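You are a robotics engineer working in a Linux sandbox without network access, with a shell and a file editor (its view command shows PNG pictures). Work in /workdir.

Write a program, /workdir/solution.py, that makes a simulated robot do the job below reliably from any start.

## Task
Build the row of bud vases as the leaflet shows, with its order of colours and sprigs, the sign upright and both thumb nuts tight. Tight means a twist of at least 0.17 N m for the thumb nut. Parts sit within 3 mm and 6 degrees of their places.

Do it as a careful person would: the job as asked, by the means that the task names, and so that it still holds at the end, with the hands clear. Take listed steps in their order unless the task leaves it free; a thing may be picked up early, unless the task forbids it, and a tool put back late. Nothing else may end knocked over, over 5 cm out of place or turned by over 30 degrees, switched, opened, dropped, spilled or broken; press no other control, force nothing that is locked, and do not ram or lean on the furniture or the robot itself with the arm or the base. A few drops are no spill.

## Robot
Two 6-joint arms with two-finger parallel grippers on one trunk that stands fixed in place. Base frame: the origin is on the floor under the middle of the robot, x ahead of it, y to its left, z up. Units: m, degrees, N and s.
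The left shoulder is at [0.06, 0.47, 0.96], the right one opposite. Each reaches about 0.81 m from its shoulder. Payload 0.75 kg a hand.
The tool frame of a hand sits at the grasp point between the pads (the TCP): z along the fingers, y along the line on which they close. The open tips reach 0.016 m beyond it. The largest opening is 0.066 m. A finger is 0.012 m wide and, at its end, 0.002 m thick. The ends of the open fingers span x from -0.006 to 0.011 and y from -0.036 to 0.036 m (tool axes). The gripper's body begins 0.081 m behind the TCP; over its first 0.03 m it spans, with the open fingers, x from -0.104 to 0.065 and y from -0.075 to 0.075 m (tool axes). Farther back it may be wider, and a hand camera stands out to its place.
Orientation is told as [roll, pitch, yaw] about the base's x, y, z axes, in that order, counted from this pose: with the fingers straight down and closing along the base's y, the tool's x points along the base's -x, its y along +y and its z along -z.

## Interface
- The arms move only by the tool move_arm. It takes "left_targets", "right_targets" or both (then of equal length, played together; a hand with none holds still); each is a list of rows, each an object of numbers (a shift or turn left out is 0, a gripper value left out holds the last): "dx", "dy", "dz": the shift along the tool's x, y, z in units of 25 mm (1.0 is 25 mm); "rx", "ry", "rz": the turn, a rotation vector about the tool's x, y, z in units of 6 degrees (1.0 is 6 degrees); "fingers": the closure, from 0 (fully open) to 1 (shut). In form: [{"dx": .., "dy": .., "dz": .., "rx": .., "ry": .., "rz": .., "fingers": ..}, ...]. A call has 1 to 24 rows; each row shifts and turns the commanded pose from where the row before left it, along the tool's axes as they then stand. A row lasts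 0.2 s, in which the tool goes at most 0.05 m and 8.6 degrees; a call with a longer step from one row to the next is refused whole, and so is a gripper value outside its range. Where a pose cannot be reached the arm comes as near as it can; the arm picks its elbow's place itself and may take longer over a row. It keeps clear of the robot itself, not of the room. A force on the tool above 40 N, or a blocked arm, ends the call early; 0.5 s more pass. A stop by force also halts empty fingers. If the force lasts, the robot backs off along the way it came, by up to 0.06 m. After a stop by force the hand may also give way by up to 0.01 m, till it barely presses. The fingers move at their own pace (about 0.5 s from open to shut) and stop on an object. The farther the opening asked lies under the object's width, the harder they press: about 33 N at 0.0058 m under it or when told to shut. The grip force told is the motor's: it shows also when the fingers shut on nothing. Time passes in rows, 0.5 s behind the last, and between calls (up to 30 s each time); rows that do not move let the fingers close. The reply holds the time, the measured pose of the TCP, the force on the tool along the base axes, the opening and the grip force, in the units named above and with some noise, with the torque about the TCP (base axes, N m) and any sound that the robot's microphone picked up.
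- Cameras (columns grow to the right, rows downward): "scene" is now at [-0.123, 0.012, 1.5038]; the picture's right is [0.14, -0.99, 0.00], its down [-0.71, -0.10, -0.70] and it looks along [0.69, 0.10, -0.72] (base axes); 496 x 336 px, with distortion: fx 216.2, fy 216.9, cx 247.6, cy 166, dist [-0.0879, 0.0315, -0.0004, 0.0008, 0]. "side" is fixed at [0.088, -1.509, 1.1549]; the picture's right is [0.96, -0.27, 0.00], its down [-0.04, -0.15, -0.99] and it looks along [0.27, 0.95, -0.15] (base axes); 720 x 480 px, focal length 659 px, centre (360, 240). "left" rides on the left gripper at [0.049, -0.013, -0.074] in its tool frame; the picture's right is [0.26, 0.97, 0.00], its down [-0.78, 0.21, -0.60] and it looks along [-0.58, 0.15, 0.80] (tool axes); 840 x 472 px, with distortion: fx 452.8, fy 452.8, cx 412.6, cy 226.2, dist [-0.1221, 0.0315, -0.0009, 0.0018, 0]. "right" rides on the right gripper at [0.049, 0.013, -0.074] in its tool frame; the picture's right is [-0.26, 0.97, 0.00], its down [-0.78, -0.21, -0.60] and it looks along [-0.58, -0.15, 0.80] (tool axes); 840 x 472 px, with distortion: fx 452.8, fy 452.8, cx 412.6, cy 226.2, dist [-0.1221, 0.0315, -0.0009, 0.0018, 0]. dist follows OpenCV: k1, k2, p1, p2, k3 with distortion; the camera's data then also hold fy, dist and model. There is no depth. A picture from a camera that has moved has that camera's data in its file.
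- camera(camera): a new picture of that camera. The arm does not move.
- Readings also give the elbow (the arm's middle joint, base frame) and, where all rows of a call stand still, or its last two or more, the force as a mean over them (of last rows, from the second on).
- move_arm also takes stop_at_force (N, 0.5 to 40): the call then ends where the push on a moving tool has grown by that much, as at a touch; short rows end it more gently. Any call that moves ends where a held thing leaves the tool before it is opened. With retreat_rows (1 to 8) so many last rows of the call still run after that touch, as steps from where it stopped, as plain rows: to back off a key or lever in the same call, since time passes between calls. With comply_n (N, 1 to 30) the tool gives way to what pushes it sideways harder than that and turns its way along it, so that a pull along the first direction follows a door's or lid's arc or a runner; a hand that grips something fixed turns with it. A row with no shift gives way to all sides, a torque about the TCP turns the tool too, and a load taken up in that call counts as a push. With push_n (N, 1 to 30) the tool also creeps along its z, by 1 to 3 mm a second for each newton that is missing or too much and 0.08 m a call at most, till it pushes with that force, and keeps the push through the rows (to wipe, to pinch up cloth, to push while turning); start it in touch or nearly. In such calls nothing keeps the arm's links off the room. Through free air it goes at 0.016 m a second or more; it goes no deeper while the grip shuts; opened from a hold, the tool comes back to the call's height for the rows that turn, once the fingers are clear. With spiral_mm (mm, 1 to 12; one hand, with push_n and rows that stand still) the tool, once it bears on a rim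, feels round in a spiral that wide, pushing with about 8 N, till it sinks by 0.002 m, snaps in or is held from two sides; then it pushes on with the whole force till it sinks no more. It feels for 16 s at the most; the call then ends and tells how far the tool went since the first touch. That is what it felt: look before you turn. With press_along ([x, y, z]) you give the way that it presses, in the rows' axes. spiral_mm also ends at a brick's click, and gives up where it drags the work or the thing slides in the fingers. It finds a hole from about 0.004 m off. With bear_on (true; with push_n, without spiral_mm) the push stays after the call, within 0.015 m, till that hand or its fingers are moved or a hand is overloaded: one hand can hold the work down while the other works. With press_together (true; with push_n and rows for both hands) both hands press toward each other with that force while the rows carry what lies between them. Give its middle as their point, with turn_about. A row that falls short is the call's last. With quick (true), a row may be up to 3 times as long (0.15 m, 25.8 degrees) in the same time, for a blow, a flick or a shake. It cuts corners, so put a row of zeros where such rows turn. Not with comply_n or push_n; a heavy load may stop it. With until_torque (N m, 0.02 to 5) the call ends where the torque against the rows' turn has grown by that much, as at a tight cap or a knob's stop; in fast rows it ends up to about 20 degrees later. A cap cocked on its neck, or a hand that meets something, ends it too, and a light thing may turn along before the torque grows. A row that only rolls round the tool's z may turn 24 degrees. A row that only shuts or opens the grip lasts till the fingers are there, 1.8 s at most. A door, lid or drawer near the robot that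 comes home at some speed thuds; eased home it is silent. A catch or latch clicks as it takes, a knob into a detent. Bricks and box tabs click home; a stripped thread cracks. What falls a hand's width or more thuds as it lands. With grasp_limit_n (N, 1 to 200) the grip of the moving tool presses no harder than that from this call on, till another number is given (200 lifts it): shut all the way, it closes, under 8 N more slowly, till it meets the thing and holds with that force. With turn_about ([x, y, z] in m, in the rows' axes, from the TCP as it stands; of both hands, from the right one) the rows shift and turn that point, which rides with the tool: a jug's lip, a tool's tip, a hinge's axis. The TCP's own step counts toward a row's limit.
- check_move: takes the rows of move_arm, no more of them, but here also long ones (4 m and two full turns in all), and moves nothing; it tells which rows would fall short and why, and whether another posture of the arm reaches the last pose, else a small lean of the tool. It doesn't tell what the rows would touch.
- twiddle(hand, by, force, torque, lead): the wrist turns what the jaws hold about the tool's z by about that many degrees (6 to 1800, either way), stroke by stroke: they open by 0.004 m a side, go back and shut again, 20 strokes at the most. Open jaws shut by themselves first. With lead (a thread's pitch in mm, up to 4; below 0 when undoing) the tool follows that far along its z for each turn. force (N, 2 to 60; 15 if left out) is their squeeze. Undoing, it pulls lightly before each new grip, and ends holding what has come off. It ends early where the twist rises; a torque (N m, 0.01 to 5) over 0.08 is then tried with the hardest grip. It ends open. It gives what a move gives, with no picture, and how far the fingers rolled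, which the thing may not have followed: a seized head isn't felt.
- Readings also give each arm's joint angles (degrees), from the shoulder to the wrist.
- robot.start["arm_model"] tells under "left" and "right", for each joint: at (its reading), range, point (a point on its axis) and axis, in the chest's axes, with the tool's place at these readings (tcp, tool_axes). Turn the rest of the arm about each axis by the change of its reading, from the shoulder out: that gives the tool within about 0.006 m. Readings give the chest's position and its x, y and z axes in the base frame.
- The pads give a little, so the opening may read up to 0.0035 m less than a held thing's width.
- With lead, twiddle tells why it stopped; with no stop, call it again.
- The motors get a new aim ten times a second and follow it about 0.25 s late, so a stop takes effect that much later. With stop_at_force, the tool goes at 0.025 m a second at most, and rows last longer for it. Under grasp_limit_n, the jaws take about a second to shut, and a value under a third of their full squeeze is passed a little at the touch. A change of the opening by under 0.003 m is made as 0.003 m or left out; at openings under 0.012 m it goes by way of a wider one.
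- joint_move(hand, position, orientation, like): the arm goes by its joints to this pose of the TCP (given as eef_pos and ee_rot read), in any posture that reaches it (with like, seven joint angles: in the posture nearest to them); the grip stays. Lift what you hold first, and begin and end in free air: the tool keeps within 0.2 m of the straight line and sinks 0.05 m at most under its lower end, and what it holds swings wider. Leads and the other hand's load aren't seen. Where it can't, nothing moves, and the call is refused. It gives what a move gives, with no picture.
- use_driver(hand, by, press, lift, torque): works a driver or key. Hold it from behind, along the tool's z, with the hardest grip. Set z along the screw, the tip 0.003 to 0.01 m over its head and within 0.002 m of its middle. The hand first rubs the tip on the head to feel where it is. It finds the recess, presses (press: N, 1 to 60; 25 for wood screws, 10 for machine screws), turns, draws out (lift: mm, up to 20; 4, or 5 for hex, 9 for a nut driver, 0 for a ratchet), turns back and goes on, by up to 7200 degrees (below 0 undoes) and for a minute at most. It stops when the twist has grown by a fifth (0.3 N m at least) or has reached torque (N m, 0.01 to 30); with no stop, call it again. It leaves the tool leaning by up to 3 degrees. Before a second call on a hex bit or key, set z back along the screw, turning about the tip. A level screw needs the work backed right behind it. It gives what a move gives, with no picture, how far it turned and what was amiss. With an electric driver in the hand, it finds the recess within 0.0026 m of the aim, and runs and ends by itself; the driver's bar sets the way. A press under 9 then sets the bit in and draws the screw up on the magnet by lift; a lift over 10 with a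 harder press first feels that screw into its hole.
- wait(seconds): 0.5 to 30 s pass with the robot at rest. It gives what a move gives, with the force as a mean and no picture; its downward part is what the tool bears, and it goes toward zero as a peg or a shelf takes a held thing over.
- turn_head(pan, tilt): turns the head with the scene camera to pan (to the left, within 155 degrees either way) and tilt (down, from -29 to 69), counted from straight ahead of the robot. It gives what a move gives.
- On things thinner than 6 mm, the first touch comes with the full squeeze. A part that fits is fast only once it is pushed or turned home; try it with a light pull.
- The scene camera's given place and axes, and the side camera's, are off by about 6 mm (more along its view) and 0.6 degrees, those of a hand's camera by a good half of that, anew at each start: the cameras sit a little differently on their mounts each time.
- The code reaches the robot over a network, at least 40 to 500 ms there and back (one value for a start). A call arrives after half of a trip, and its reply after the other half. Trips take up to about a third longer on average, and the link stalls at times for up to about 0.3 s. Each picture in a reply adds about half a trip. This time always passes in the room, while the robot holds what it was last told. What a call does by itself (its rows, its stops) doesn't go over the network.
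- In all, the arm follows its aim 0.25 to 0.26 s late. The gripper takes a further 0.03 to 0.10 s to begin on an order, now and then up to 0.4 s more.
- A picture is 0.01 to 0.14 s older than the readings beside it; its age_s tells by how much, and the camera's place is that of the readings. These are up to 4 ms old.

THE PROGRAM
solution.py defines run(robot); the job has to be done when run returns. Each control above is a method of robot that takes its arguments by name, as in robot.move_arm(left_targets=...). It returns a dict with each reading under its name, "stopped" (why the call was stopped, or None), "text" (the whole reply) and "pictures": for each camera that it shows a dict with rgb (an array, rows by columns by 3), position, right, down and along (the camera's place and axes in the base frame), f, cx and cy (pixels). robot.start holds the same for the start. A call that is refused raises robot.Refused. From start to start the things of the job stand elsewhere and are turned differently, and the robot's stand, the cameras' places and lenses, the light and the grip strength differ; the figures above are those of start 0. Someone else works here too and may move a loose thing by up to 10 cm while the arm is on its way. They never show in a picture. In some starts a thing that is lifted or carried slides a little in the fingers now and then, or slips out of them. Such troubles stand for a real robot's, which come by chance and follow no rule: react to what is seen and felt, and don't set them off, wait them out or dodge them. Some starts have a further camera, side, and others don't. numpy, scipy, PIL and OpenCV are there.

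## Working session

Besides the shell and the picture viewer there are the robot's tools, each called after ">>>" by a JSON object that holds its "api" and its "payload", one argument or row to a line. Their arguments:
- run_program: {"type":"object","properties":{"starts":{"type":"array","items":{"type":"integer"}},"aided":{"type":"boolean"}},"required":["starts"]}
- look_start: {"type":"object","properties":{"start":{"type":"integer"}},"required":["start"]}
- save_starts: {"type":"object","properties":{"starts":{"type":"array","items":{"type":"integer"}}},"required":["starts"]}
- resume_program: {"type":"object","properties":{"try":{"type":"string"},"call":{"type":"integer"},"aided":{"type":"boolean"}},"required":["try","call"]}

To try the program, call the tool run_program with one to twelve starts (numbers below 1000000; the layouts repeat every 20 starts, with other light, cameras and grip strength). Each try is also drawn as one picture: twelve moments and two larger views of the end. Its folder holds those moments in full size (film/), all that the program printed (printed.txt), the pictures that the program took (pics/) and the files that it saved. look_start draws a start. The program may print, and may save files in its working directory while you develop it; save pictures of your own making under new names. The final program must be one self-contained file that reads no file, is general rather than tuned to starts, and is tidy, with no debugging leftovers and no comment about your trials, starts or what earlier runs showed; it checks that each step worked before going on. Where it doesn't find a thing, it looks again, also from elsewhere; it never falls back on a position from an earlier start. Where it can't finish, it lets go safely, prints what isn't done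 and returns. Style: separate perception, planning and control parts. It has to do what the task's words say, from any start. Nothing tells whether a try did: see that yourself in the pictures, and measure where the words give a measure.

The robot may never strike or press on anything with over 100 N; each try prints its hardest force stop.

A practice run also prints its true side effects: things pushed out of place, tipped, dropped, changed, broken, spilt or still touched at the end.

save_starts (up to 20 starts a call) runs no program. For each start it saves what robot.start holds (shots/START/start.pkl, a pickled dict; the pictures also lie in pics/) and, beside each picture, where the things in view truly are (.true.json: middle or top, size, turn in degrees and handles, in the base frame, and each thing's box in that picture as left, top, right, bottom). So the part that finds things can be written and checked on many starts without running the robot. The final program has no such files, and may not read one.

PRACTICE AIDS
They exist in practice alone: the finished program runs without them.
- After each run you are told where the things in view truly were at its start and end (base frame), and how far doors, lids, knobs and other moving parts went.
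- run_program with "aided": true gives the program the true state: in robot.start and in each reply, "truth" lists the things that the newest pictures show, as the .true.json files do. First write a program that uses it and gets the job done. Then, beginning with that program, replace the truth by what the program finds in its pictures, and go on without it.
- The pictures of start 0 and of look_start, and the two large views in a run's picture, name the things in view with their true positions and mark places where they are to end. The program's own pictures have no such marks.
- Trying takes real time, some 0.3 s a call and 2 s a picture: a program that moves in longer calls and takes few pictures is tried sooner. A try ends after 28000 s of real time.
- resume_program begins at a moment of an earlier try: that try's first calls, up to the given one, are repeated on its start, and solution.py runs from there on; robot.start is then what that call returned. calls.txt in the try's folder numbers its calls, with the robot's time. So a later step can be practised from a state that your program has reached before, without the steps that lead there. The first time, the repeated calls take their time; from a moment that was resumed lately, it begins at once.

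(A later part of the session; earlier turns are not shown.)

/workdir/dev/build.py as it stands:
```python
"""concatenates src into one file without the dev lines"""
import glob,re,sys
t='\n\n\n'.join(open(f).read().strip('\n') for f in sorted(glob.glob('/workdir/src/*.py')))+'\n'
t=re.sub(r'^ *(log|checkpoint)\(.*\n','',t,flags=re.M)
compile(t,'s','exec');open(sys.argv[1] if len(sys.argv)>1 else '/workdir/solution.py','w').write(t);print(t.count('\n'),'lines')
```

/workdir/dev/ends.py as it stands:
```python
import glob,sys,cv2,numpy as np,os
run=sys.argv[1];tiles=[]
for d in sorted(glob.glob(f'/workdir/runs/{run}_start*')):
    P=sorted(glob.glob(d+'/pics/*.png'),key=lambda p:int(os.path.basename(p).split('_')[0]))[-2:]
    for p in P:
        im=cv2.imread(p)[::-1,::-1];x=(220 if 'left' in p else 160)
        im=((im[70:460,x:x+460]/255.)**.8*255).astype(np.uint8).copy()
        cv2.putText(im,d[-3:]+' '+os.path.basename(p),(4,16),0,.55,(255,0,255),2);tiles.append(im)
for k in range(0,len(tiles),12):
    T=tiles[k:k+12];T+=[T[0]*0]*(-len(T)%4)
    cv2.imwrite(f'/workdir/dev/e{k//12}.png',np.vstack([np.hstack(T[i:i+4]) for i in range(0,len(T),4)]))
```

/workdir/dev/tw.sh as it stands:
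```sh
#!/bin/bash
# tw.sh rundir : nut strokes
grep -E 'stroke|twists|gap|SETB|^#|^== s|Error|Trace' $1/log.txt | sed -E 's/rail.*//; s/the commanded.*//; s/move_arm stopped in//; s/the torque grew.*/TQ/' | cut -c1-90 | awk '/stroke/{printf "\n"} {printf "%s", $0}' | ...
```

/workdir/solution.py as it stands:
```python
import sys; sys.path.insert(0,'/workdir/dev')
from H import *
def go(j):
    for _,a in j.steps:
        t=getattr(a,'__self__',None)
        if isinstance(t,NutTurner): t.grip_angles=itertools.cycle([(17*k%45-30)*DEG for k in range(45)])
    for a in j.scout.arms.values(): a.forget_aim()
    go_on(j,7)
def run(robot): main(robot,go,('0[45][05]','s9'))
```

>>> {"api": "resume_program", "payload": {
  "try": "050_start228",
  "call": 487
}}

```text
start 228: the program ran to its end; ended at 1552 s after 191 calls; force stops 0; side effects: none; picture: runs/054_start228/film.png
truly, at the start (base frame, m): vase stand base middle [0.457, 0.022, 0.761], turned -90.0 degrees; square post middle [0.492, -0.243, 0.799], turned -90.0 degrees; square post middle [0.492, -0.323, 0.799], turned -90.0 degrees; red bud vase middle [0.582, 0.277, 0.796], turned -90.0 degrees; money plant sprig middle [0.656, -0.235, 0.835], turned -90.0 degrees; orange bud vase middle [0.497, 0.277, 0.796], turned -40.0 degrees; yellow silk flower middle [0.58, -0.23, 0.824], turned -90.0 degrees; white bud vase middle [0.582, 0.342, 0.796], turned 10.0 degrees; money plant sprig middle [0.656, -0.295, 0.835], turned -90.0 degrees; green bud vase middle [0.497, 0.407, 0.796], turned 60.0 degrees; yellow silk flower middle [0.58, -0.29, 0.824], turned -90.0 degrees; blue bud vase middle [0.582, 0.407, 0.796], turned 110.0 degrees; money plant sprig middle [0.656, -0.355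, 0.835], turned -90.0 degrees; purple bud vase middle [0.497, 0.342, 0.796], turned 160.0 degrees; yellow silk flower middle [0.58, -0.35, 0.824], turned -90.0 degrees; neck rail middle [0.587, 0.022, 0.768], turned -90.0 degrees
truly, at the end (base frame, m): vase stand base middle [0.456, 0.022, 0.761], turned -90.0 degrees; square post middle [0.469, 0.199, 0.805], turned 89.0 degrees; square post middle [0.468, -0.155, 0.805], turned -92.0 degrees; red bud vase middle [0.469, 0.157, 0.811], turned -133.0 degrees; money plant sprig middle [0.656, -0.235, 0.835], turned -90.0 degrees; orange bud vase middle [0.468, 0.103, 0.811], turned -57.0 degrees; yellow silk flower middle [0.579, -0.23, 0.824], turned -90.0 degrees; white bud vase middle [0.468, 0.049, 0.811], turned -36.0 degrees; money plant sprig middle [0.657, -0.295, 0.835], turned -90.0 degrees; green bud vase middle [0.468, -0.004, 0.811], turned -16.0 degrees; yellow silk flower middle [0.579, -0.29, 0.824], turned -90.0 degrees; blue bud vase middle [0.467, -0.059, 0.811], turned 96.0 degrees; money plant sprig middle [0.656, -0.355, 0.835], turned -90.0 degrees; purple bud vase middle [0.467, -0.113, 0.811], turned -169.0 degrees; yellow silk flower middle [0.579, -0.35, 0.824], turned -90.0 degrees; neck rail middle [0.469, 0.021, 0.843], turned -90.0 degrees
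a nut is tight: it took 0.22 N m
a nut is tight: it took 0.24 N m
```

>>> {"api": "resume_program", "payload": {
  "try": "050_start234",
  "call": 560
}}

```text
start 234: the program ran to its end; ended at 1611 s after 219 calls; force stops 0; side effects: none; picture: runs/055_start234/film.png
truly, at the start (base frame, m): vase stand base middle [0.457, 0.022, 0.761], turned -90.0 degrees; square post middle [0.492, -0.243, 0.799], turned -90.0 degrees; square post middle [0.492, -0.323, 0.799], turned -90.0 degrees; red bud vase middle [0.582, 0.277, 0.796], turned -90.0 degrees; money plant sprig middle [0.656, -0.235, 0.835], turned -90.0 degrees; orange bud vase middle [0.497, 0.277, 0.796], turned -40.0 degrees; yellow silk flower middle [0.58, -0.231, 0.824], turned -90.0 degrees; white bud vase middle [0.582, 0.342, 0.796], turned 10.0 degrees; money plant sprig middle [0.656, -0.295, 0.835], turned -90.0 degrees; green bud vase middle [0.497, 0.407, 0.796], turned 60.0 degrees; yellow silk flower middle [0.58, -0.291, 0.824], turned -90.0 degrees; blue bud vase middle [0.582, 0.407, 0.796], turned 110.0 degrees; money plant sprig middle [0.656, -0.355, 0.835], turned -90.0 degrees; purple bud vase middle [0.497, 0.342, 0.796], turned 160.0 degrees; yellow silk flower middle [0.58, -0.351, 0.824], turned -90.0 degrees; neck rail middle [0.587, 0.022, 0.768], turned -90.0 degrees
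truly, at the end (base frame, m): vase stand base middle [0.455, 0.021, 0.761], turned -90.0 degrees; square post middle [0.469, 0.198, 0.805], turned 88.0 degrees; square post middle [0.466, -0.156, 0.805], turned -93.0 degrees; red bud vase middle [0.468, 0.155, 0.811], turned -134.0 degrees; money plant sprig middle [0.656, -0.235, 0.835], turned -90.0 degrees; orange bud vase middle [0.469, 0.101, 0.811], turned -57.0 degrees; yellow silk flower middle [0.579, -0.23, 0.824], turned -90.0 degrees; white bud vase middle [0.468, 0.047, 0.811], turned -36.0 degrees; money plant sprig middle [0.656, -0.295, 0.835], turned -90.0 degrees; green bud vase middle [0.467, -0.007, 0.811], turned 48.0 degrees; yellow silk flower middle [0.579, -0.29, 0.824], turned -90.0 degrees; blue bud vase middle [0.467, -0.06, 0.811], turned 3.0 degrees; money plant sprig middle [0.656, -0.355, 0.835], turned -90.0 degrees; purple bud vase middle [0.466, -0.114, 0.811], turned 48.0 degrees; yellow silk flower middle [0.579, -0.35, 0.824], turned -90.0 degrees; neck rail middle [0.468, 0.02, 0.843], turned -90.0 degrees
a nut is tight: it took 0.22 N m
a nut is tight: it took 0.22 N m
```

```bash
cd /workdir && for d in runs/054_* runs/055_*; do dev/tw.sh $d | sed -E 's/ ?stroke//' | cut -c1-130; done
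```

```text
 (3.8 0.6) (2.1 -0.3 18.5) 0.0224 
 (3.0 0.6) (0.2 -0.3 18.7) 0.0231 
 (2.1 0.7) (1.3 -0.5 17.6) 0.0235 
 (0.9 0.7) (0.3 -0.6 18.9) 0.0228 #526 row 9 (right hand): TQ
 (1.0 0.7) (1.4 0.3 16.5) 0.0228 twists 0.26 False 0.2 0.01 0.0228
 (0.8 0.6) (1.1 0.2 17.2) 0.0228 twists 0.26 False 0.34 0.12 0.0221
 (0.7 0.6) (0.6 0.5 16.9) 0.0218 twists 0.24 False 0.43 0.19 0.0231
 (0.7 0.6) (1.0 0.8 16.6) 0.0231 twists 0.24 False 0.06 -0.1 0.0224
 (0.7 0.5) (1.1 0.5 16.8) 0.0228 #583 row 8 (right hand): TQ twists 0.22 True 0.49 0.24 0.0221 gap (0.8 0.5)== s8 call 589 t 1346.
 (3.3 0.3) (1.6 0.3 19.5) 0.0231 
 (2.4 0.3) (1.2 0.2 18.7) 0.0224 
 (1.6 0.3) (1.4 -0.0 18.4) 0.0231 
 (0.9 0.3) (1.0 1.0 20.1) 0.0231 #631 row 11 (left hand): TQ
 (0.4 0.5) (-1.2 -0.5 16.1) 0.0218 twists 0.26 False 0.38 0.16 0.0221
 (0.6 0.3) (-0.3 -0.3 16.3) 0.0228 twists 0.26 False 0.26 0.06 0.0231
 (0.3 0.3) (1.1 -0.5 16.8) 0.0231 twists 0.24 False 0.39 0.17 0.0218
 (0.4 0.3) (1.8 -0.7 16.7) 0.0218 #672 row 5 (left hand): TQ twists 0.24 True 0.51 0.26 0.0218 gap (0.4 0.2)== s7 call 678 t 1551.


 (3.6 0.7) (0.2 0.8 18.1) 0.0226 
 (3.1 0.6) (2.3 -0.4 17.5) 0.0229 
 (2.0 0.7) (0.8 -0.7 18.9) 0.0231 
 (1.0 0.7) (1.4 -0.0 18.3) 0.0232 #603 row 11 (right hand): TQ
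 (1.0 0.7) (1.5 0.4 16.7) 0.0231 twists 0.26 False 0.16 0.0 0.0223
 (0.8 0.6) (1.5 0.5 17.4) 0.0225 twists 0.26 False 0.42 0.21 0.0219
 (1.0 0.6) (0.9 0.6 16.6) 0.0216 twists 0.24 False 0.3 0.11 0.0226
 (0.7 0.6) (1.6 0.8 18.6) 0.0231 twists 0.24 False 0.27 0.09 0.0228
 (0.7 0.5) (1.1 0.6 17.1) 0.0226 #659 row 8 (right hand): TQ twists 0.22 True 0.41 0.2 0.0219 gap (0.7 0.4)== s8 call 665 t 1387.2
 (3.6 0.3) (0.8 0.5 19.8) 0.0231 
 (2.8 0.3) (1.0 0.3 19.2) 0.0223 
 (1.7 0.3) (0.8 -0.4 19.6) 0.0228 
 (1.4 0.3) (2.1 0.8 19.3) 0.0232 #706 row 11 (left hand): TQ
 (1.2 0.3) (1.7 -0.9 16.8) 0.0217 twists 0.26 False 0.44 0.22 0.0221
 (0.9 0.2) (1.3 -0.6 15.4) 0.0221 twists 0.26 False 0.29 0.1 0.0231
 (0.7 0.2) (1.4 -0.7 16.9) 0.0231 twists 0.24 False 0.07 -0.08 0.0217
 (0.4 0.2) (0.2 -0.6 16.6) 0.0217 twists 0.24 False 0.4 0.18 0.0223
 (0.8 0.2) (1.2 -0.6 17.5) 0.0226 twists 0.22 False 0.15 -0.02 0.0229
 (0.8 0.2) (2.1 -0.4 16.5) 0.0229 twists 0.22 False 0.53 0.29 0.0217 gap (0.5 0.2)== s7 call 779 t 1610.3
```

```bash
cd /workdir && python3 dev/build.py && awk 'length>105' solution.py | wc -l; mkdir -p dev/snap/056 && cp src/* dev/snap/056/ && cp solution.py dev/snap/056_solution.py; diff dev/snap/049_solution.py solution.py
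```

```text
2458 lines
0
2262a2263
>     LOW_GRIP = 2.2 * MM  # so much lower, just above the rail, the fingers hold a nut best
2295c2296
<                           if self._stroke(start, partial(self._twist_to, twist))), 0)
---
>                           if self._stroke(start, partial(self._twist_to, twist), low=True)), 0)
2341c2342
<     def _stroke(self, start, turn):
---
>     def _stroke(self, start, turn, low=False):
2346c2347,2348
<         arm.settle(self._tool(yaw_of(hand.pose) + np.pi), 0.8 * MM)
---
>         tool = shifted(self._tool(yaw_of(hand.pose) + np.pi), -Z * self.LOW_GRIP * low)
>         arm.settle(tool, (0.5 if low else 0.8) * MM)
```

>>> {"api": "run_program", "payload": {
  "starts": [240,241,242,243,244,245,246,247,251,252,256,257]
}}

```text
start 240: the program ran to its end; ended at 2267 s after 891 calls; force stops 0; side effects: none; picture: runs/056_start240/film.png
truly, at the start (base frame, m): vase stand base middle [0.457, 0.022, 0.761], turned -90.0 degrees; square post middle [0.492, -0.243, 0.799], turned -90.0 degrees; square post middle [0.492, -0.323, 0.799], turned -90.0 degrees; red bud vase middle [0.582, 0.277, 0.796], turned -90.0 degrees; money plant sprig middle [0.656, -0.235, 0.835], turned -90.0 degrees; orange bud vase middle [0.497, 0.277, 0.796], turned -40.0 degrees; yellow silk flower middle [0.58, -0.231, 0.824], turned -90.0 degrees; white bud vase middle [0.582, 0.342, 0.796], turned 10.0 degrees; money plant sprig middle [0.656, -0.295, 0.835], turned -90.0 degrees; green bud vase middle [0.497, 0.407, 0.796], turned 60.0 degrees; yellow silk flower middle [0.58, -0.291, 0.824], turned -90.0 degrees; blue bud vase middle [0.582, 0.407, 0.796], turned 110.0 degrees; money plant sprig middle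 [0.656, -0.355, 0.835], turned -90.0 degrees; purple bud vase middle [0.497, 0.342, 0.796], turned 160.0 degrees; yellow silk flower middle [0.58, -0.351, 0.824], turned -90.0 degrees; neck rail middle [0.587, 0.022, 0.768], turned -90.0 degrees
truly, at the end (base frame, m): vase stand base middle [0.455, 0.022, 0.761], turned -90.0 degrees; square post middle [0.467, 0.199, 0.805], turned 89.0 degrees; square post middle [0.467, -0.155, 0.805], turned -92.0 degrees; red bud vase middle [0.467, 0.156, 0.811], turned -132.0 degrees; money plant sprig middle [0.459, -0.062, 0.856], turned 174.0 degrees; orange bud vase middle [0.468, 0.102, 0.811], turned -60.0 degrees; yellow silk flower middle [0.466, -0.11, 0.845], turned -68.0 degrees; white bud vase middle [0.466, 0.049, 0.811], turned -36.0 degrees; money plant sprig middle [0.464, 0.043, 0.856], turned -89.0 degrees; green bud vase middle [0.467, -0.006, 0.811], turned 51.0 degrees; yellow silk flower middle [0.467, -0.008, 0.845], turned 167.0 degrees; blue bud vase middle [0.467, -0.059, 0.811], turned 83.0 degrees; money plant sprig middle [0.465, 0.149, 0.856], turned -130.0 degrees; purple bud vase middle [0.466, -0.113, 0.811], turned -171.0 degrees; yellow silk flower middle [0.47, 0.104, 0.845], turned -172.0 degrees; neck rail middle [0.467, 0.021, 0.843], turned -90.0 degrees
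start the right nut: not seen where expected: nut
a nut is tight: it took 0.26 N m
a nut is tight: it took 0.24 N m
done

start 241: the program ran to its end; ended at 1995 s after 905 calls; force stops 0; side effects: none; picture: runs/056_start241/film.png
truly, at the start (base frame, m): vase stand base middle [0.457, 0.022, 0.761], turned -90.0 degrees; square post middle [0.492, -0.243, 0.799], turned -90.0 degrees; square post middle [0.492, -0.323, 0.799], turned -90.0 degrees; red bud vase middle [0.582, 0.277, 0.796], turned -90.0 degrees; money plant sprig middle [0.656, -0.235, 0.835], turned -90.0 degrees; orange bud vase middle [0.497, 0.277, 0.796], turned -40.0 degrees; yellow silk flower middle [0.58, -0.231, 0.824], turned -90.0 degrees; white bud vase middle [0.582, 0.342, 0.796], turned 10.0 degrees; money plant sprig middle [0.656, -0.295, 0.835], turned -90.0 degrees; green bud vase middle [0.497, 0.407, 0.796], turned 60.0 degrees; yellow silk flower middle [0.58, -0.291, 0.824], turned -90.0 degrees; blue bud vase middle [0.582, 0.407, 0.796], turned 110.0 degrees; money plant sprig middle [0.656, -0.355, 0.835], turned -90.0 degrees; purple bud vase middle [0.497, 0.342, 0.796], turned 160.0 degrees; yellow silk flower middle [0.58, -0.351, 0.824], turned -90.0 degrees; neck rail middle [0.587, 0.022, 0.768], turned -90.0 degrees
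truly, at the end (base frame, m): vase stand base middle [0.457, 0.021, 0.761], turned -90.0 degrees; square post middle [0.469, 0.198, 0.805], turned 87.0 degrees; square post middle [0.469, -0.156, 0.805], turned -91.0 degrees; red bud vase middle [0.469, 0.157, 0.811], turned -132.0 degrees; money plant sprig middle [0.464, -0.057, 0.856], turned 172.0 degrees; orange bud vase middle [0.469, 0.102, 0.811], turned -57.0 degrees; yellow silk flower middle [0.469, -0.116, 0.845], turned -67.0 degrees; white bud vase middle [0.469, 0.048, 0.811], turned -36.0 degrees; money plant sprig middle [0.464, 0.041, 0.856], turned -144.0 degrees; green bud vase middle [0.469, -0.006, 0.811], turned -35.0 degrees; yellow silk flower middle [0.467, -0.008, 0.845], turned 167.0 degrees; blue bud vase middle [0.469, -0.06, 0.811], turned 4.0 degrees; money plant sprig middle [0.466, 0.149, 0.856], turned -138.0 degrees; purple bud vase middle [0.469, -0.113, 0.811], turned 48.0 degrees; yellow silk flower middle [0.467, 0.1, 0.845], turned -168.0 degrees; neck rail middle [0.469, 0.022, 0.843], turned -90.0 degrees
a nut is tight: it took 0.26 N m
a nut is tight: it took 0.24 N m
done

start 242: the program ran to its end; ended at 2039 s after 915 calls; force stops 0; side effects: none; picture: runs/056_start242/film.png
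truly, at the start (base frame, m): vase stand base middle [0.457, 0.022, 0.761], turned -90.0 degrees; square post middle [0.492, -0.243, 0.799], turned -90.0 degrees; square post middle [0.492, -0.323, 0.799], turned -90.0 degrees; red bud vase middle [0.582, 0.277, 0.796], turned -90.0 degrees; money plant sprig middle [0.656, -0.235, 0.835], turned -90.0 degrees; orange bud vase middle [0.497, 0.277, 0.796], turned -40.0 degrees; yellow silk flower middle [0.58, -0.231, 0.824], turned -90.0 degrees; white bud vase middle [0.582, 0.342, 0.796], turned 10.0 degrees; money plant sprig middle [0.656, -0.295, 0.835], turned -90.0 degrees; green bud vase middle [0.497, 0.407, 0.796], turned 60.0 degrees; yellow silk flower middle [0.58, -0.291, 0.824], turned -90.0 degrees; blue bud vase middle [0.582, 0.407, 0.796], turned 110.0 degrees; money plant sprig middle [0.656, -0.355, 0.835], turned -90.0 degrees; purple bud vase middle [0.497, 0.342, 0.796], turned 160.0 degrees; yellow silk flower middle [0.58, -0.351, 0.824], turned -90.0 degrees; neck rail middle [0.587, 0.022, 0.768], turned -90.0 degrees
truly, at the end (base frame, m): vase stand base middle [0.457, 0.021, 0.761], turned -90.0 degrees; square post middle [0.469, 0.199, 0.805], turned 88.0 degrees; square post middle [0.468, -0.156, 0.805], turned -92.0 degrees; red bud vase middle [0.47, 0.156, 0.811], turned -127.0 degrees; money plant sprig middle [0.462, -0.063, 0.856], turned 176.0 degrees; orange bud vase middle [0.469, 0.103, 0.811], turned -77.0 degrees; yellow silk flower middle [0.469, -0.117, 0.845], turned -68.0 degrees; white bud vase middle [0.47, 0.048, 0.811], turned -36.0 degrees; money plant sprig middle [0.467, 0.041, 0.856], turned -146.0 degrees; green bud vase middle [0.469, -0.005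, 0.811], turned 49.0 degrees; yellow silk flower middle [0.466, -0.006, 0.845], turned 166.0 degrees; blue bud vase middle [0.468, -0.06, 0.811], turned 82.0 degrees; money plant sprig middle [0.469, 0.149, 0.856], turned -135.0 degrees; purple bud vase middle [0.468, -0.114, 0.811], turned -171.0 degrees; yellow silk flower middle [0.47, 0.1, 0.845], turned -167.0 degrees; neck rail middle [0.469, 0.021, 0.843], turned -90.0 degrees
start the right nut: not seen where expected: nut
a nut is tight: it took 0.26 N m
a nut is tight: it took 0.26 N m
done

start 243: the program ran to its end; ended at 2014 s after 792 calls; force stops 0; side effects: none; picture: runs/056_start243/film.png
truly, at the start (base frame, m): vase stand base middle [0.457, 0.022, 0.761], turned -90.0 degrees; square post middle [0.492, -0.243, 0.799], turned -90.0 degrees; square post middle [0.492, -0.323, 0.799], turned -90.0 degrees; red bud vase middle [0.582, 0.277, 0.796], turned -90.0 degrees; money plant sprig middle [0.656, -0.235, 0.835], turned -90.0 degrees; orange bud vase middle [0.497, 0.277, 0.796], turned -40.0 degrees; yellow silk flower middle [0.58, -0.231, 0.824], turned -90.0 degrees; white bud vase middle [0.582, 0.342, 0.796], turned 10.0 degrees; money plant sprig middle [0.656, -0.295, 0.835], turned -90.0 degrees; green bud vase middle [0.497, 0.407, 0.796], turned 60.0 degrees; yellow silk flower middle [0.58, -0.291, 0.824], turned -90.0 degrees; blue bud vase middle [0.582, 0.407, 0.796], turned 110.0 degrees; money plant sprig middle [0.656, -0.355, 0.835], turned -90.0 degrees; purple bud vase middle [0.497, 0.342, 0.796], turned 160.0 degrees; yellow silk flower middle [0.58, -0.351, 0.824], turned -90.0 degrees; neck rail middle [0.587, 0.022, 0.768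], turned -90.0 degrees
truly, at the end (base frame, m): vase stand base middle [0.456, 0.023, 0.761], turned -90.0 degrees; square post middle [0.468, 0.2, 0.805], turned 88.0 degrees; square post middle [0.468, -0.154, 0.805], turned -92.0 degrees; red bud vase middle [0.467, 0.158, 0.811], turned -133.0 degrees; money plant sprig middle [0.475, -0.063, 0.856], turned -57.0 degrees; orange bud vase middle [0.468, 0.104, 0.811], turned -58.0 degrees; yellow silk flower middle [0.47, -0.109, 0.845], turned -66.0 degrees; white bud vase middle [0.468, 0.05, 0.811], turned -35.0 degrees; money plant sprig middle [0.47, 0.041, 0.856], turned -87.0 degrees; green bud vase middle [0.468, -0.004, 0.811], turned 50.0 degrees; yellow silk flower middle [0.47, -0.006, 0.845], turned 168.0 degrees; blue bud vase middle [0.469, -0.058, 0.811], turned 2.0 degrees; money plant sprig middle [0.465, 0.151, 0.856], turned -131.0 degrees; purple bud vase middle [0.468, -0.112, 0.811], turned 44.0 degrees; yellow silk flower middle [0.471, 0.106, 0.845], turned -169.0 degrees; neck rail middle [0.468, 0.022, 0.843], turned -90.0 degrees
a nut is tight: it took 0.26 N m
a nut is tight: it took 0.26 N m
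done

start 244: the program ran to its end; ended at 2114 s after 919 calls; force stops 0; side effects: none; picture: runs/056_start244/film.png
truly, at the start (base frame, m): vase stand base middle [0.457, 0.022, 0.761], turned -90.0 degrees; square post middle [0.492, -0.243, 0.799], turned -90.0 degrees; square post middle [0.492, -0.323, 0.799], turned -90.0 degrees; red bud vase middle [0.582, 0.277, 0.796], turned -90.0 degrees; money plant sprig middle [0.656, -0.235, 0.835], turned -90.0 degrees; orange bud vase middle [0.497, 0.277, 0.796], turned -40.0 degrees; yellow silk flower middle [0.58, -0.231, 0.824], turned -90.0 degrees; white bud vase middle [0.582, 0.342, 0.796], turned 10.0 degrees; money plant sprig middle [0.656, -0.295, 0.835], turned -90.0 degrees; green bud vase middle [0.497, 0.407, 0.796], turned 60.0 degrees; yellow silk flower middle [0.58, -0.291, 0.824], turned -90.0 degrees; blue bud vase middle [0.582, 0.407, 0.796], turned 110.0 degrees; money plant sprig middle [0.656, -0.355, 0.835], turned -90.0 degrees; purple bud vase middle [0.497, 0.342, 0.796], turned 160.0 degrees; yellow silk flower middle [0.58, -0.351, 0.824], turned -90.0 degrees; neck rail middle [0.587, 0.022, 0.768], turned -90.0 degrees
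truly, at the end (base frame, m): vase stand base middle [0.457, 0.022, 0.761], turned -90.0 degrees; square post middle [0.469, 0.199, 0.805], turned 87.0 degrees; square post middle [0.468, -0.155, 0.805], turned -93.0 degrees; red bud vase middle [0.47, 0.157, 0.811], turned -133.0 degrees; money plant sprig middle [0.476, -0.063, 0.856], turned -52.0 degrees; orange bud vase middle [0.469, 0.102, 0.811], turned -67.0 degrees; yellow silk flower middle [0.466, -0.116, 0.845], turned -66.0 degrees; white bud vase middle [0.469, 0.048, 0.811], turned -37.0 degrees; money plant sprig middle [0.472, 0.041, 0.856], turned -76.0 degrees; green bud vase middle [0.468, -0.006, 0.811], turned 50.0 degrees; yellow silk flower middle [0.471, -0.008, 0.845], turned 164.0 degrees; blue bud vase middle [0.469, -0.059, 0.811], turned 82.0 degrees; money plant sprig middle [0.469, 0.15, 0.856], turned -133.0 degrees; purple bud vase middle [0.467, -0.113, 0.811], turned -172.0 degrees; yellow silk flower middle [0.472, 0.101, 0.845], turned -173.0 degrees; neck rail middle [0.47, 0.021, 0.843], turned -90.0 degrees
start the left nut: not seen where expected: nut
a nut is tight: it took 0.24 N m
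a nut is tight: it took 0.24 N m
done

start 245: the program ran to its end; ended at 2221 s after 936 calls; force stops 0; side effects: none; picture: runs/056_start245/film.png
truly, at the start (base frame, m): vase stand base middle [0.457, 0.022, 0.761], turned -90.0 degrees; square post middle [0.492, -0.243, 0.799], turned -90.0 degrees; square post middle [0.492, -0.323, 0.799], turned -90.0 degrees; red bud vase middle [0.582, 0.277, 0.796], turned -90.0 degrees; money plant sprig middle [0.656, -0.235, 0.835], turned -90.0 degrees; orange bud vase middle [0.497, 0.277, 0.796], turned -40.0 degrees; yellow silk flower middle [0.58, -0.231, 0.824], turned -90.0 degrees; white bud vase middle [0.582, 0.342, 0.796], turned 10.0 degrees; money plant sprig middle [0.656, -0.295, 0.835], turned -90.0 degrees; green bud vase middle [0.497, 0.407, 0.796], turned 60.0 degrees; yellow silk flower middle [0.58, -0.291, 0.824], turned -90.0 degrees; blue bud vase middle [0.582, 0.407, 0.796], turned 110.0 degrees; money plant sprig middle [0.656, -0.355, 0.835], turned -90.0 degrees; purple bud vase middle [0.497, 0.342, 0.796], turned 160.0 degrees; yellow silk flower middle [0.58, -0.351, 0.824], turned -90.0 degrees; neck rail middle [0.587, 0.022, 0.768], turned -90.0 degrees
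truly, at the end (base frame, m): vase stand base middle [0.457, 0.022, 0.761], turned -90.0 degrees; square post middle [0.469, 0.199, 0.805], turned 87.0 degrees; square post middle [0.469, -0.154, 0.805], turned -92.0 degrees; red bud vase middle [0.469, 0.157, 0.811], turned -114.0 degrees; money plant sprig middle [0.475, -0.065, 0.856], turned -65.0 degrees; orange bud vase middle [0.469, 0.103, 0.811], turned -68.0 degrees; yellow silk flower middle [0.472, -0.113, 0.845], turned -72.0 degrees; white bud vase middle [0.469, 0.049, 0.811], turned -20.0 degrees; money plant sprig middle [0.473, 0.046, 0.856], turned -93.0 degrees; green bud vase middle [0.469, -0.005, 0.811], turned -37.0 degrees; yellow silk flower middle [0.466, -0.003, 0.845], turned 160.0 degrees; blue bud vase middle [0.47, -0.059, 0.811], turned -3.0 degrees; money plant sprig middle [0.469, 0.152, 0.856], turned -131.0 degrees; purple bud vase middle [0.469, -0.113, 0.811], turned 69.0 degrees; yellow silk flower middle [0.471, 0.101, 0.845], turned -157.0 degrees; neck rail middle [0.469, 0.022, 0.843], turned -90.0 degrees
start the left nut: not seen where expected: nut
a nut is tight: it took 0.26 N m
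a nut is tight: it took 0.26 N m
done

start 246: the program ran to its end; ended at 2107 s after 941 calls; force stops 0; side effects: none; picture: runs/056_start246/film.png
truly, at the start (base frame, m): vase stand base middle [0.457, 0.022, 0.761], turned -90.0 degrees; square post middle [0.492, -0.243, 0.799], turned -90.0 degrees; square post middle [0.492, -0.323, 0.799], turned -90.0 degrees; red bud vase middle [0.582, 0.277, 0.796], turned -90.0 degrees; money plant sprig middle [0.656, -0.235, 0.835], turned -90.0 degrees; orange bud vase middle [0.497, 0.277, 0.796], turned -40.0 degrees; yellow silk flower middle [0.58, -0.231, 0.824], turned -90.0 degrees; white bud vase middle [0.582, 0.342, 0.796], turned 10.0 degrees; money plant sprig middle [0.656, -0.295, 0.835], turned -90.0 degrees; green bud vase middle [0.497, 0.407, 0.796], turned 60.0 degrees; yellow silk flower middle [0.58, -0.291, 0.824], turned -90.0 degrees; blue bud vase middle [0.582, 0.407, 0.796], turned 110.0 degrees; money plant sprig middle [0.656, -0.355, 0.835], turned -90.0 degrees; purple bud vase middle [0.497, 0.342, 0.796], turned 160.0 degrees; yellow silk flower middle [0.58, -0.351, 0.824], turned -90.0 degrees; neck rail middle [0.587, 0.022, 0.768], turned -90.0 degrees
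truly, at the end (base frame, m): vase stand base middle [0.457, 0.022, 0.761], turned -90.0 degrees; square post middle [0.469, 0.199, 0.805], turned 89.0 degrees; square post middle [0.468, -0.155, 0.805], turned -92.0 degrees; red bud vase middle [0.469, 0.157, 0.811], turned -113.0 degrees; money plant sprig middle [0.475, -0.065, 0.856], turned -58.0 degrees; orange bud vase middle [0.469, 0.102, 0.811], turned -57.0 degrees; yellow silk flower middle [0.47, -0.115, 0.845], turned -65.0 degrees; white bud vase middle [0.469, 0.049, 0.811], turned -36.0 degrees; money plant sprig middle [0.473, 0.042, 0.855], turned -88.0 degrees; green bud vase middle [0.469, -0.005, 0.811], turned -33.0 degrees; yellow silk flower middle [0.472, -0.007, 0.845], turned 161.0 degrees; blue bud vase middle [0.469, -0.059, 0.811], turned 3.0 degrees; money plant sprig middle [0.465, 0.149, 0.856], turned -132.0 degrees; purple bud vase middle [0.468, -0.113, 0.811], turned 41.0 degrees; yellow silk flower middle [0.467, 0.101, 0.845], turned -164.0 degrees; neck rail middle [0.469, 0.021, 0.843], turned -90.0 degrees
start the right nut: not seen where expected: nut
a nut is tight: it took 0.24 N m
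a nut is tight: it took 0.24 N m
done

start 247: the program ran to its end; ended at 2282 s after 944 calls; force stops 0; side effects: none; picture: runs/056_start247/film.png
truly, at the start (base frame, m): vase stand base middle [0.457, 0.022, 0.761], turned -90.0 degrees; square post middle [0.492, -0.243, 0.799], turned -90.0 degrees; square post middle [0.492, -0.323, 0.799], turned -90.0 degrees; red bud vase middle [0.582, 0.277, 0.796], turned -90.0 degrees; money plant sprig middle [0.656, -0.235, 0.835], turned -90.0 degrees; orange bud vase middle [0.497, 0.277, 0.796], turned -40.0 degrees; yellow silk flower middle [0.58, -0.231, 0.824], turned -90.0 degrees; white bud vase middle [0.582, 0.342, 0.796], turned 10.0 degrees; money plant sprig middle [0.656, -0.295, 0.835], turned -90.0 degrees; green bud vase middle [0.497, 0.407, 0.796], turned 60.0 degrees; yellow silk flower middle [0.58, -0.291, 0.824], turned -90.0 degrees; blue bud vase middle [0.582, 0.407, 0.796], turned 110.0 degrees; money plant sprig middle [0.656, -0.355, 0.835], turned -90.0 degrees; purple bud vase middle [0.497, 0.342, 0.796], turned 160.0 degrees; yellow silk flower middle [0.58, -0.351, 0.824], turned -90.0 degrees; neck rail middle [0.587, 0.022, 0.768], turned -90.0 degrees
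truly, at the end (base frame, m): vase stand base middle [0.455, 0.023, 0.761], turned -90.0 degrees; square post middle [0.467, 0.2, 0.805], turned 88.0 degrees; square post middle [0.466, -0.154, 0.805], turned -92.0 degrees; red bud vase middle [0.467, 0.158, 0.811], turned -111.0 degrees; money plant sprig middle [0.46, -0.062, 0.856], turned 176.0 degrees; orange bud vase middle [0.468, 0.103, 0.811], turned -58.0 degrees; yellow silk flower middle [0.468, -0.114, 0.845], turned -66.0 degrees; white bud vase middle [0.468, 0.049, 0.811], turned -35.0 degrees; money plant sprig middle [0.462, 0.043, 0.856], turned -146.0 degrees; green bud vase middle [0.466, -0.005, 0.811], turned 50.0 degrees; yellow silk flower middle [0.464, -0.006, 0.845], turned 169.0 degrees; blue bud vase middle [0.466, -0.058, 0.811], turned 80.0 degrees; money plant sprig middle [0.463, 0.15, 0.856], turned -133.0 degrees; purple bud vase middle [0.466, -0.112, 0.811], turned -172.0 degrees; yellow silk flower middle [0.465, 0.102, 0.845], turned -168.0 degrees; neck rail middle [0.467, 0.022, 0.843], turned -90.0 degrees
a nut is tight: it took 0.24 N m
a nut is tight: it took 0.26 N m
done

start 251: the program ran to its end; ended at 2027 s after 870 calls; force stops 0; side effects: none; picture: runs/056_start251/film.png
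truly, at the start (base frame, m): vase stand base middle [0.45, 0.024, 0.761], turned -90.0 degrees; square post middle [0.486, -0.241, 0.799], turned -90.0 degrees; square post middle [0.486, -0.321, 0.799], turned -90.0 degrees; red bud vase middle [0.575, 0.279, 0.796], turned -90.0 degrees; money plant sprig middle [0.65, -0.233, 0.835], turned -90.0 degrees; orange bud vase middle [0.49, 0.279, 0.796], turned -40.0 degrees; yellow silk flower middle [0.574, -0.228, 0.824], turned -90.0 degrees; white bud vase middle [0.575, 0.344, 0.796], turned 10.0 degrees; money plant sprig middle [0.65, -0.293, 0.835], turned -90.0 degrees; green bud vase middle [0.49, 0.409, 0.796], turned 60.0 degrees; yellow silk flower middle [0.574, -0.288, 0.824], turned -90.0 degrees; blue bud vase middle [0.575, 0.409, 0.796], turned 110.0 degrees; money plant sprig middle [0.65, -0.353, 0.835], turned -90.0 degrees; purple bud vase middle [0.49, 0.344, 0.796], turned 160.0 degrees; yellow silk flower middle [0.574, -0.348, 0.824], turned -90.0 degrees; neck rail middle [0.58, 0.024, 0.768], turned -90.0 degrees
truly, at the end (base frame, m): vase stand base middle [0.45, 0.023, 0.761], turned -90.0 degrees; square post middle [0.463, 0.2, 0.805], turned 88.0 degrees; square post middle [0.462, -0.154, 0.805], turned -92.0 degrees; red bud vase middle [0.463, 0.157, 0.811], turned -115.0 degrees; money plant sprig middle [0.468, -0.064, 0.855], turned -57.0 degrees; orange bud vase middle [0.463, 0.105, 0.811], turned -67.0 degrees; yellow silk flower middle [0.46, -0.111, 0.845], turned -69.0 degrees; white bud vase middle [0.463, 0.051, 0.811], turned -23.0 degrees; money plant sprig middle [0.463, 0.043, 0.856], turned -90.0 degrees; green bud vase middle [0.463, -0.004, 0.811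], turned 50.0 degrees; yellow silk flower middle [0.465, -0.006, 0.845], turned 171.0 degrees; blue bud vase middle [0.462, -0.058, 0.811], turned 81.0 degrees; money plant sprig middle [0.462, 0.15, 0.856], turned -132.0 degrees; purple bud vase middle [0.463, -0.112, 0.811], turned -171.0 degrees; yellow silk flower middle [0.463, 0.102, 0.845], turned -165.0 degrees; neck rail middle [0.463, 0.022, 0.843], turned -90.0 degrees
a nut is tight: it took 0.24 N m
a nut is tight: it took 0.26 N m
done

start 252: the program ran to its end; ended at 1991 s after 863 calls; force stops 0; side effects: none; picture: runs/056_start252/film.png
truly, at the start (base frame, m): vase stand base middle [0.448, 0.025, 0.761], turned -90.0 degrees; square post middle [0.483, -0.24, 0.799], turned -90.0 degrees; square post middle [0.483, -0.32, 0.799], turned -90.0 degrees; red bud vase middle [0.573, 0.28, 0.796], turned -90.0 degrees; money plant sprig middle [0.646, -0.233, 0.835], turned -90.0 degrees; orange bud vase middle [0.488, 0.28, 0.796], turned -40.0 degrees; yellow silk flower middle [0.571, -0.228, 0.824], turned -90.0 degrees; white bud vase middle [0.573, 0.345, 0.796], turned 10.0 degrees; money plant sprig middle [0.646, -0.293, 0.835], turned -90.0 degrees; green bud vase middle [0.488, 0.41, 0.796], turned 60.0 degrees; yellow silk flower middle [0.571, -0.288, 0.824], turned -90.0 degrees; blue bud vase middle [0.573, 0.41, 0.796], turned 110.0 degrees; money plant sprig middle [0.646, -0.353, 0.835], turned -90.0 degrees; purple bud vase middle [0.488, 0.345, 0.796], turned 160.0 degrees; yellow silk flower middle [0.571, -0.348, 0.824], turned -90.0 degrees; neck rail middle [0.578, 0.025, 0.768], turned -90.0 degrees
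truly, at the end (base frame, m): vase stand base middle [0.445, 0.024, 0.761], turned -91.0 degrees; square post middle [0.458, 0.201, 0.805], turned 88.0 degrees; square post middle [0.455, -0.153, 0.805], turned -92.0 degrees; red bud vase middle [0.459, 0.158, 0.811], turned -118.0 degrees; money plant sprig middle [0.462, -0.059, 0.856], turned -54.0 degrees; orange bud vase middle [0.458, 0.104, 0.811], turned -60.0 degrees; yellow silk flower middle [0.452, -0.112, 0.845], turned -64.0 degrees; white bud vase middle [0.458, 0.05, 0.811], turned -36.0 degrees; money plant sprig middle [0.461, 0.043, 0.856], turned -92.0 degrees; green bud vase middle [0.456, -0.004, 0.811], turned 46.0 degrees; yellow silk flower middle [0.455, -0.006, 0.845], turned 155.0 degrees; blue bud vase middle [0.456, -0.058, 0.811], turned 81.0 degrees; money plant sprig middle [0.457, 0.151, 0.856], turned -133.0 degrees; purple bud vase middle [0.455, -0.111, 0.811], turned 159.0 degrees; yellow silk flower middle [0.46, 0.102, 0.845], turned -168.0 degrees; neck rail middle [0.458, 0.023, 0.843], turned -90.0 degrees
a nut is tight: it took 0.26 N m
a nut is tight: it took 0.26 N m
done

start 256: the program ran to its end; ended at 2563 s after 982 calls; force stops 0; side effects: none; picture: runs/056_start256/film.png
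truly, at the start (base frame, m): vase stand base middle [0.449, 0.017, 0.761], turned -91.0 degrees; square post middle [0.481, -0.248, 0.799], turned -91.0 degrees; square post middle [0.48, -0.328, 0.799], turned -91.0 degrees; red bud vase middle [0.578, 0.271, 0.796], turned -91.0 degrees; money plant sprig middle [0.644, -0.243, 0.835], turned -91.0 degrees; orange bud vase middle [0.493, 0.272, 0.796], turned -41.0 degrees; yellow silk flower middle [0.569, -0.237, 0.824], turned -91.0 degrees; white bud vase middle [0.578, 0.336, 0.796], turned 9.0 degrees; money plant sprig middle [0.644, -0.303, 0.835], turned -91.0 degrees; green bud vase middle [0.494, 0.402, 0.796], turned 59.0 degrees; yellow silk flower middle [0.568, -0.297, 0.824], turned -91.0 degrees; blue bud vase middle [0.579, 0.401, 0.796], turned 109.0 degrees; money plant sprig middle [0.643, -0.363, 0.835], turned -91.0 degrees; purple bud vase middle [0.493, 0.337, 0.796], turned 159.0 degrees; yellow silk flower middle [0.567, -0.357, 0.824], turned -91.0 degrees; neck rail middle [0.579, 0.016, 0.768], turned -91.0 degrees
truly, at the end (base frame, m): vase stand base middle [0.451, 0.017, 0.761], turned -91.0 degrees; square post middle [0.465, 0.193, 0.805], turned 87.0 degrees; square post middle [0.46, -0.161, 0.805], turned -92.0 degrees; red bud vase middle [0.465, 0.151, 0.811], turned -114.0 degrees; money plant sprig middle [0.468, -0.07, 0.856], turned -56.0 degrees; orange bud vase middle [0.464, 0.098, 0.811], turned -59.0 degrees; yellow silk flower middle [0.459, -0.12, 0.845], turned -69.0 degrees; white bud vase middle [0.464, 0.043, 0.811], turned -23.0 degrees; money plant sprig middle [0.468, 0.04, 0.856], turned -84.0 degrees; green bud vase middle [0.462, -0.011,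 0.811], turned 51.0 degrees; yellow silk flower middle [0.465, -0.011, 0.845], turned 156.0 degrees; blue bud vase middle [0.461, -0.065, 0.811], turned 79.0 degrees; money plant sprig middle [0.463, 0.144, 0.856], turned -139.0 degrees; purple bud vase middle [0.461, -0.118, 0.811], turned -172.0 degrees; yellow silk flower middle [0.467, 0.099, 0.845], turned -166.0 degrees; neck rail middle [0.463, 0.016, 0.843], turned -91.0 degrees
start the left nut: not seen where expected: nut
a nut is tight: it took 0.26 N m
a nut is tight: it took 0.22 N m
place the money plant sprig: not seen where expected: flower sprig
place the money plant sprig: not seen where expected: base
done

start 257: the program ran to its end; ended at 2677 s after 1058 calls; force stops 0; side effects: none; picture: runs/056_start257/film.png
truly, at the start (base frame, m): vase stand base middle [0.441, 0.018, 0.761], turned -89.0 degrees; square post middle [0.48, -0.246, 0.799], turned -89.0 degrees; square post middle [0.481, -0.326, 0.799], turned -89.0 degrees; red bud vase middle [0.562, 0.275, 0.796], turned -89.0 degrees; money plant sprig middle [0.643, -0.236, 0.835], turned -89.0 degrees; orange bud vase middle [0.477, 0.274, 0.796], turned -39.0 degrees; yellow silk flower middle [0.567, -0.233, 0.824], turned -89.0 degrees; white bud vase middle [0.561, 0.34, 0.796], turned 11.0 degrees; money plant sprig middle [0.644, -0.296, 0.835], turned -89.0 degrees; green bud vase middle [0.475, 0.404, 0.796], turned 61.0 degrees; yellow silk flower middle [0.568, -0.293, 0.824], turned -89.0 degrees; blue bud vase middle [0.56, 0.405, 0.796], turned 111.0 degrees; money plant sprig middle [0.645, -0.356, 0.835], turned -89.0 degrees; purple bud vase middle [0.476, 0.339, 0.796], turned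 161.0 degrees; yellow silk flower middle [0.569, -0.353, 0.824], turned -89.0 degrees; neck rail middle [0.571, 0.02, 0.768], turned -89.0 degrees
truly, at the end (base frame, m): vase stand base middle [0.443, 0.02, 0.761], turned -89.0 degrees; square post middle [0.453, 0.197, 0.805], turned 88.0 degrees; square post middle [0.457, -0.157, 0.805], turned -91.0 degrees; red bud vase middle [0.454, 0.156, 0.811], turned -112.0 degrees; money plant sprig middle [0.449, -0.058, 0.856], turned 171.0 degrees; orange bud vase middle [0.454, 0.102, 0.811], turned -67.0 degrees; yellow silk flower middle [0.456, -0.113, 0.845], turned -56.0 degrees; white bud vase middle [0.455, 0.048, 0.811], turned -23.0 degrees; money plant sprig middle [0.451, 0.041, 0.855], turned -148.0 degrees; green bud vase middle [0.456, -0.006, 0.811], turned 21.0 degrees; yellow silk flower middle [0.459, -0.007, 0.845], turned 168.0 degrees; blue bud vase middle [0.457, -0.06, 0.811], turned 94.0 degrees; money plant sprig middle [0.45, 0.148, 0.856], turned -132.0 degrees; purple bud vase middle [0.457, -0.114, 0.811], turned 176.0 degrees; yellow silk flower middle [0.452, 0.101, 0.845], turned -173.0 degrees; neck rail middle [0.456, 0.019, 0.843], turned -89.0 degrees
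place the green vase: the green vase did not enter its place
a nut is tight: it took 0.26 N m
a nut is tight: it took 0.2 N m
done
```

```bash
cd /workdir && cmp solution.py dev/snap/056_solution.py && echo same && python3 dev/ends.py 056; ls -la dev/e0.png dev/e1.png
```

```text
same
-rw-r--r-- 1 agent agent 3221822 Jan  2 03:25 dev/e0.png
-rw-r--r-- 1 agent agent 3374626 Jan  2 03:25 dev/e1.png
```

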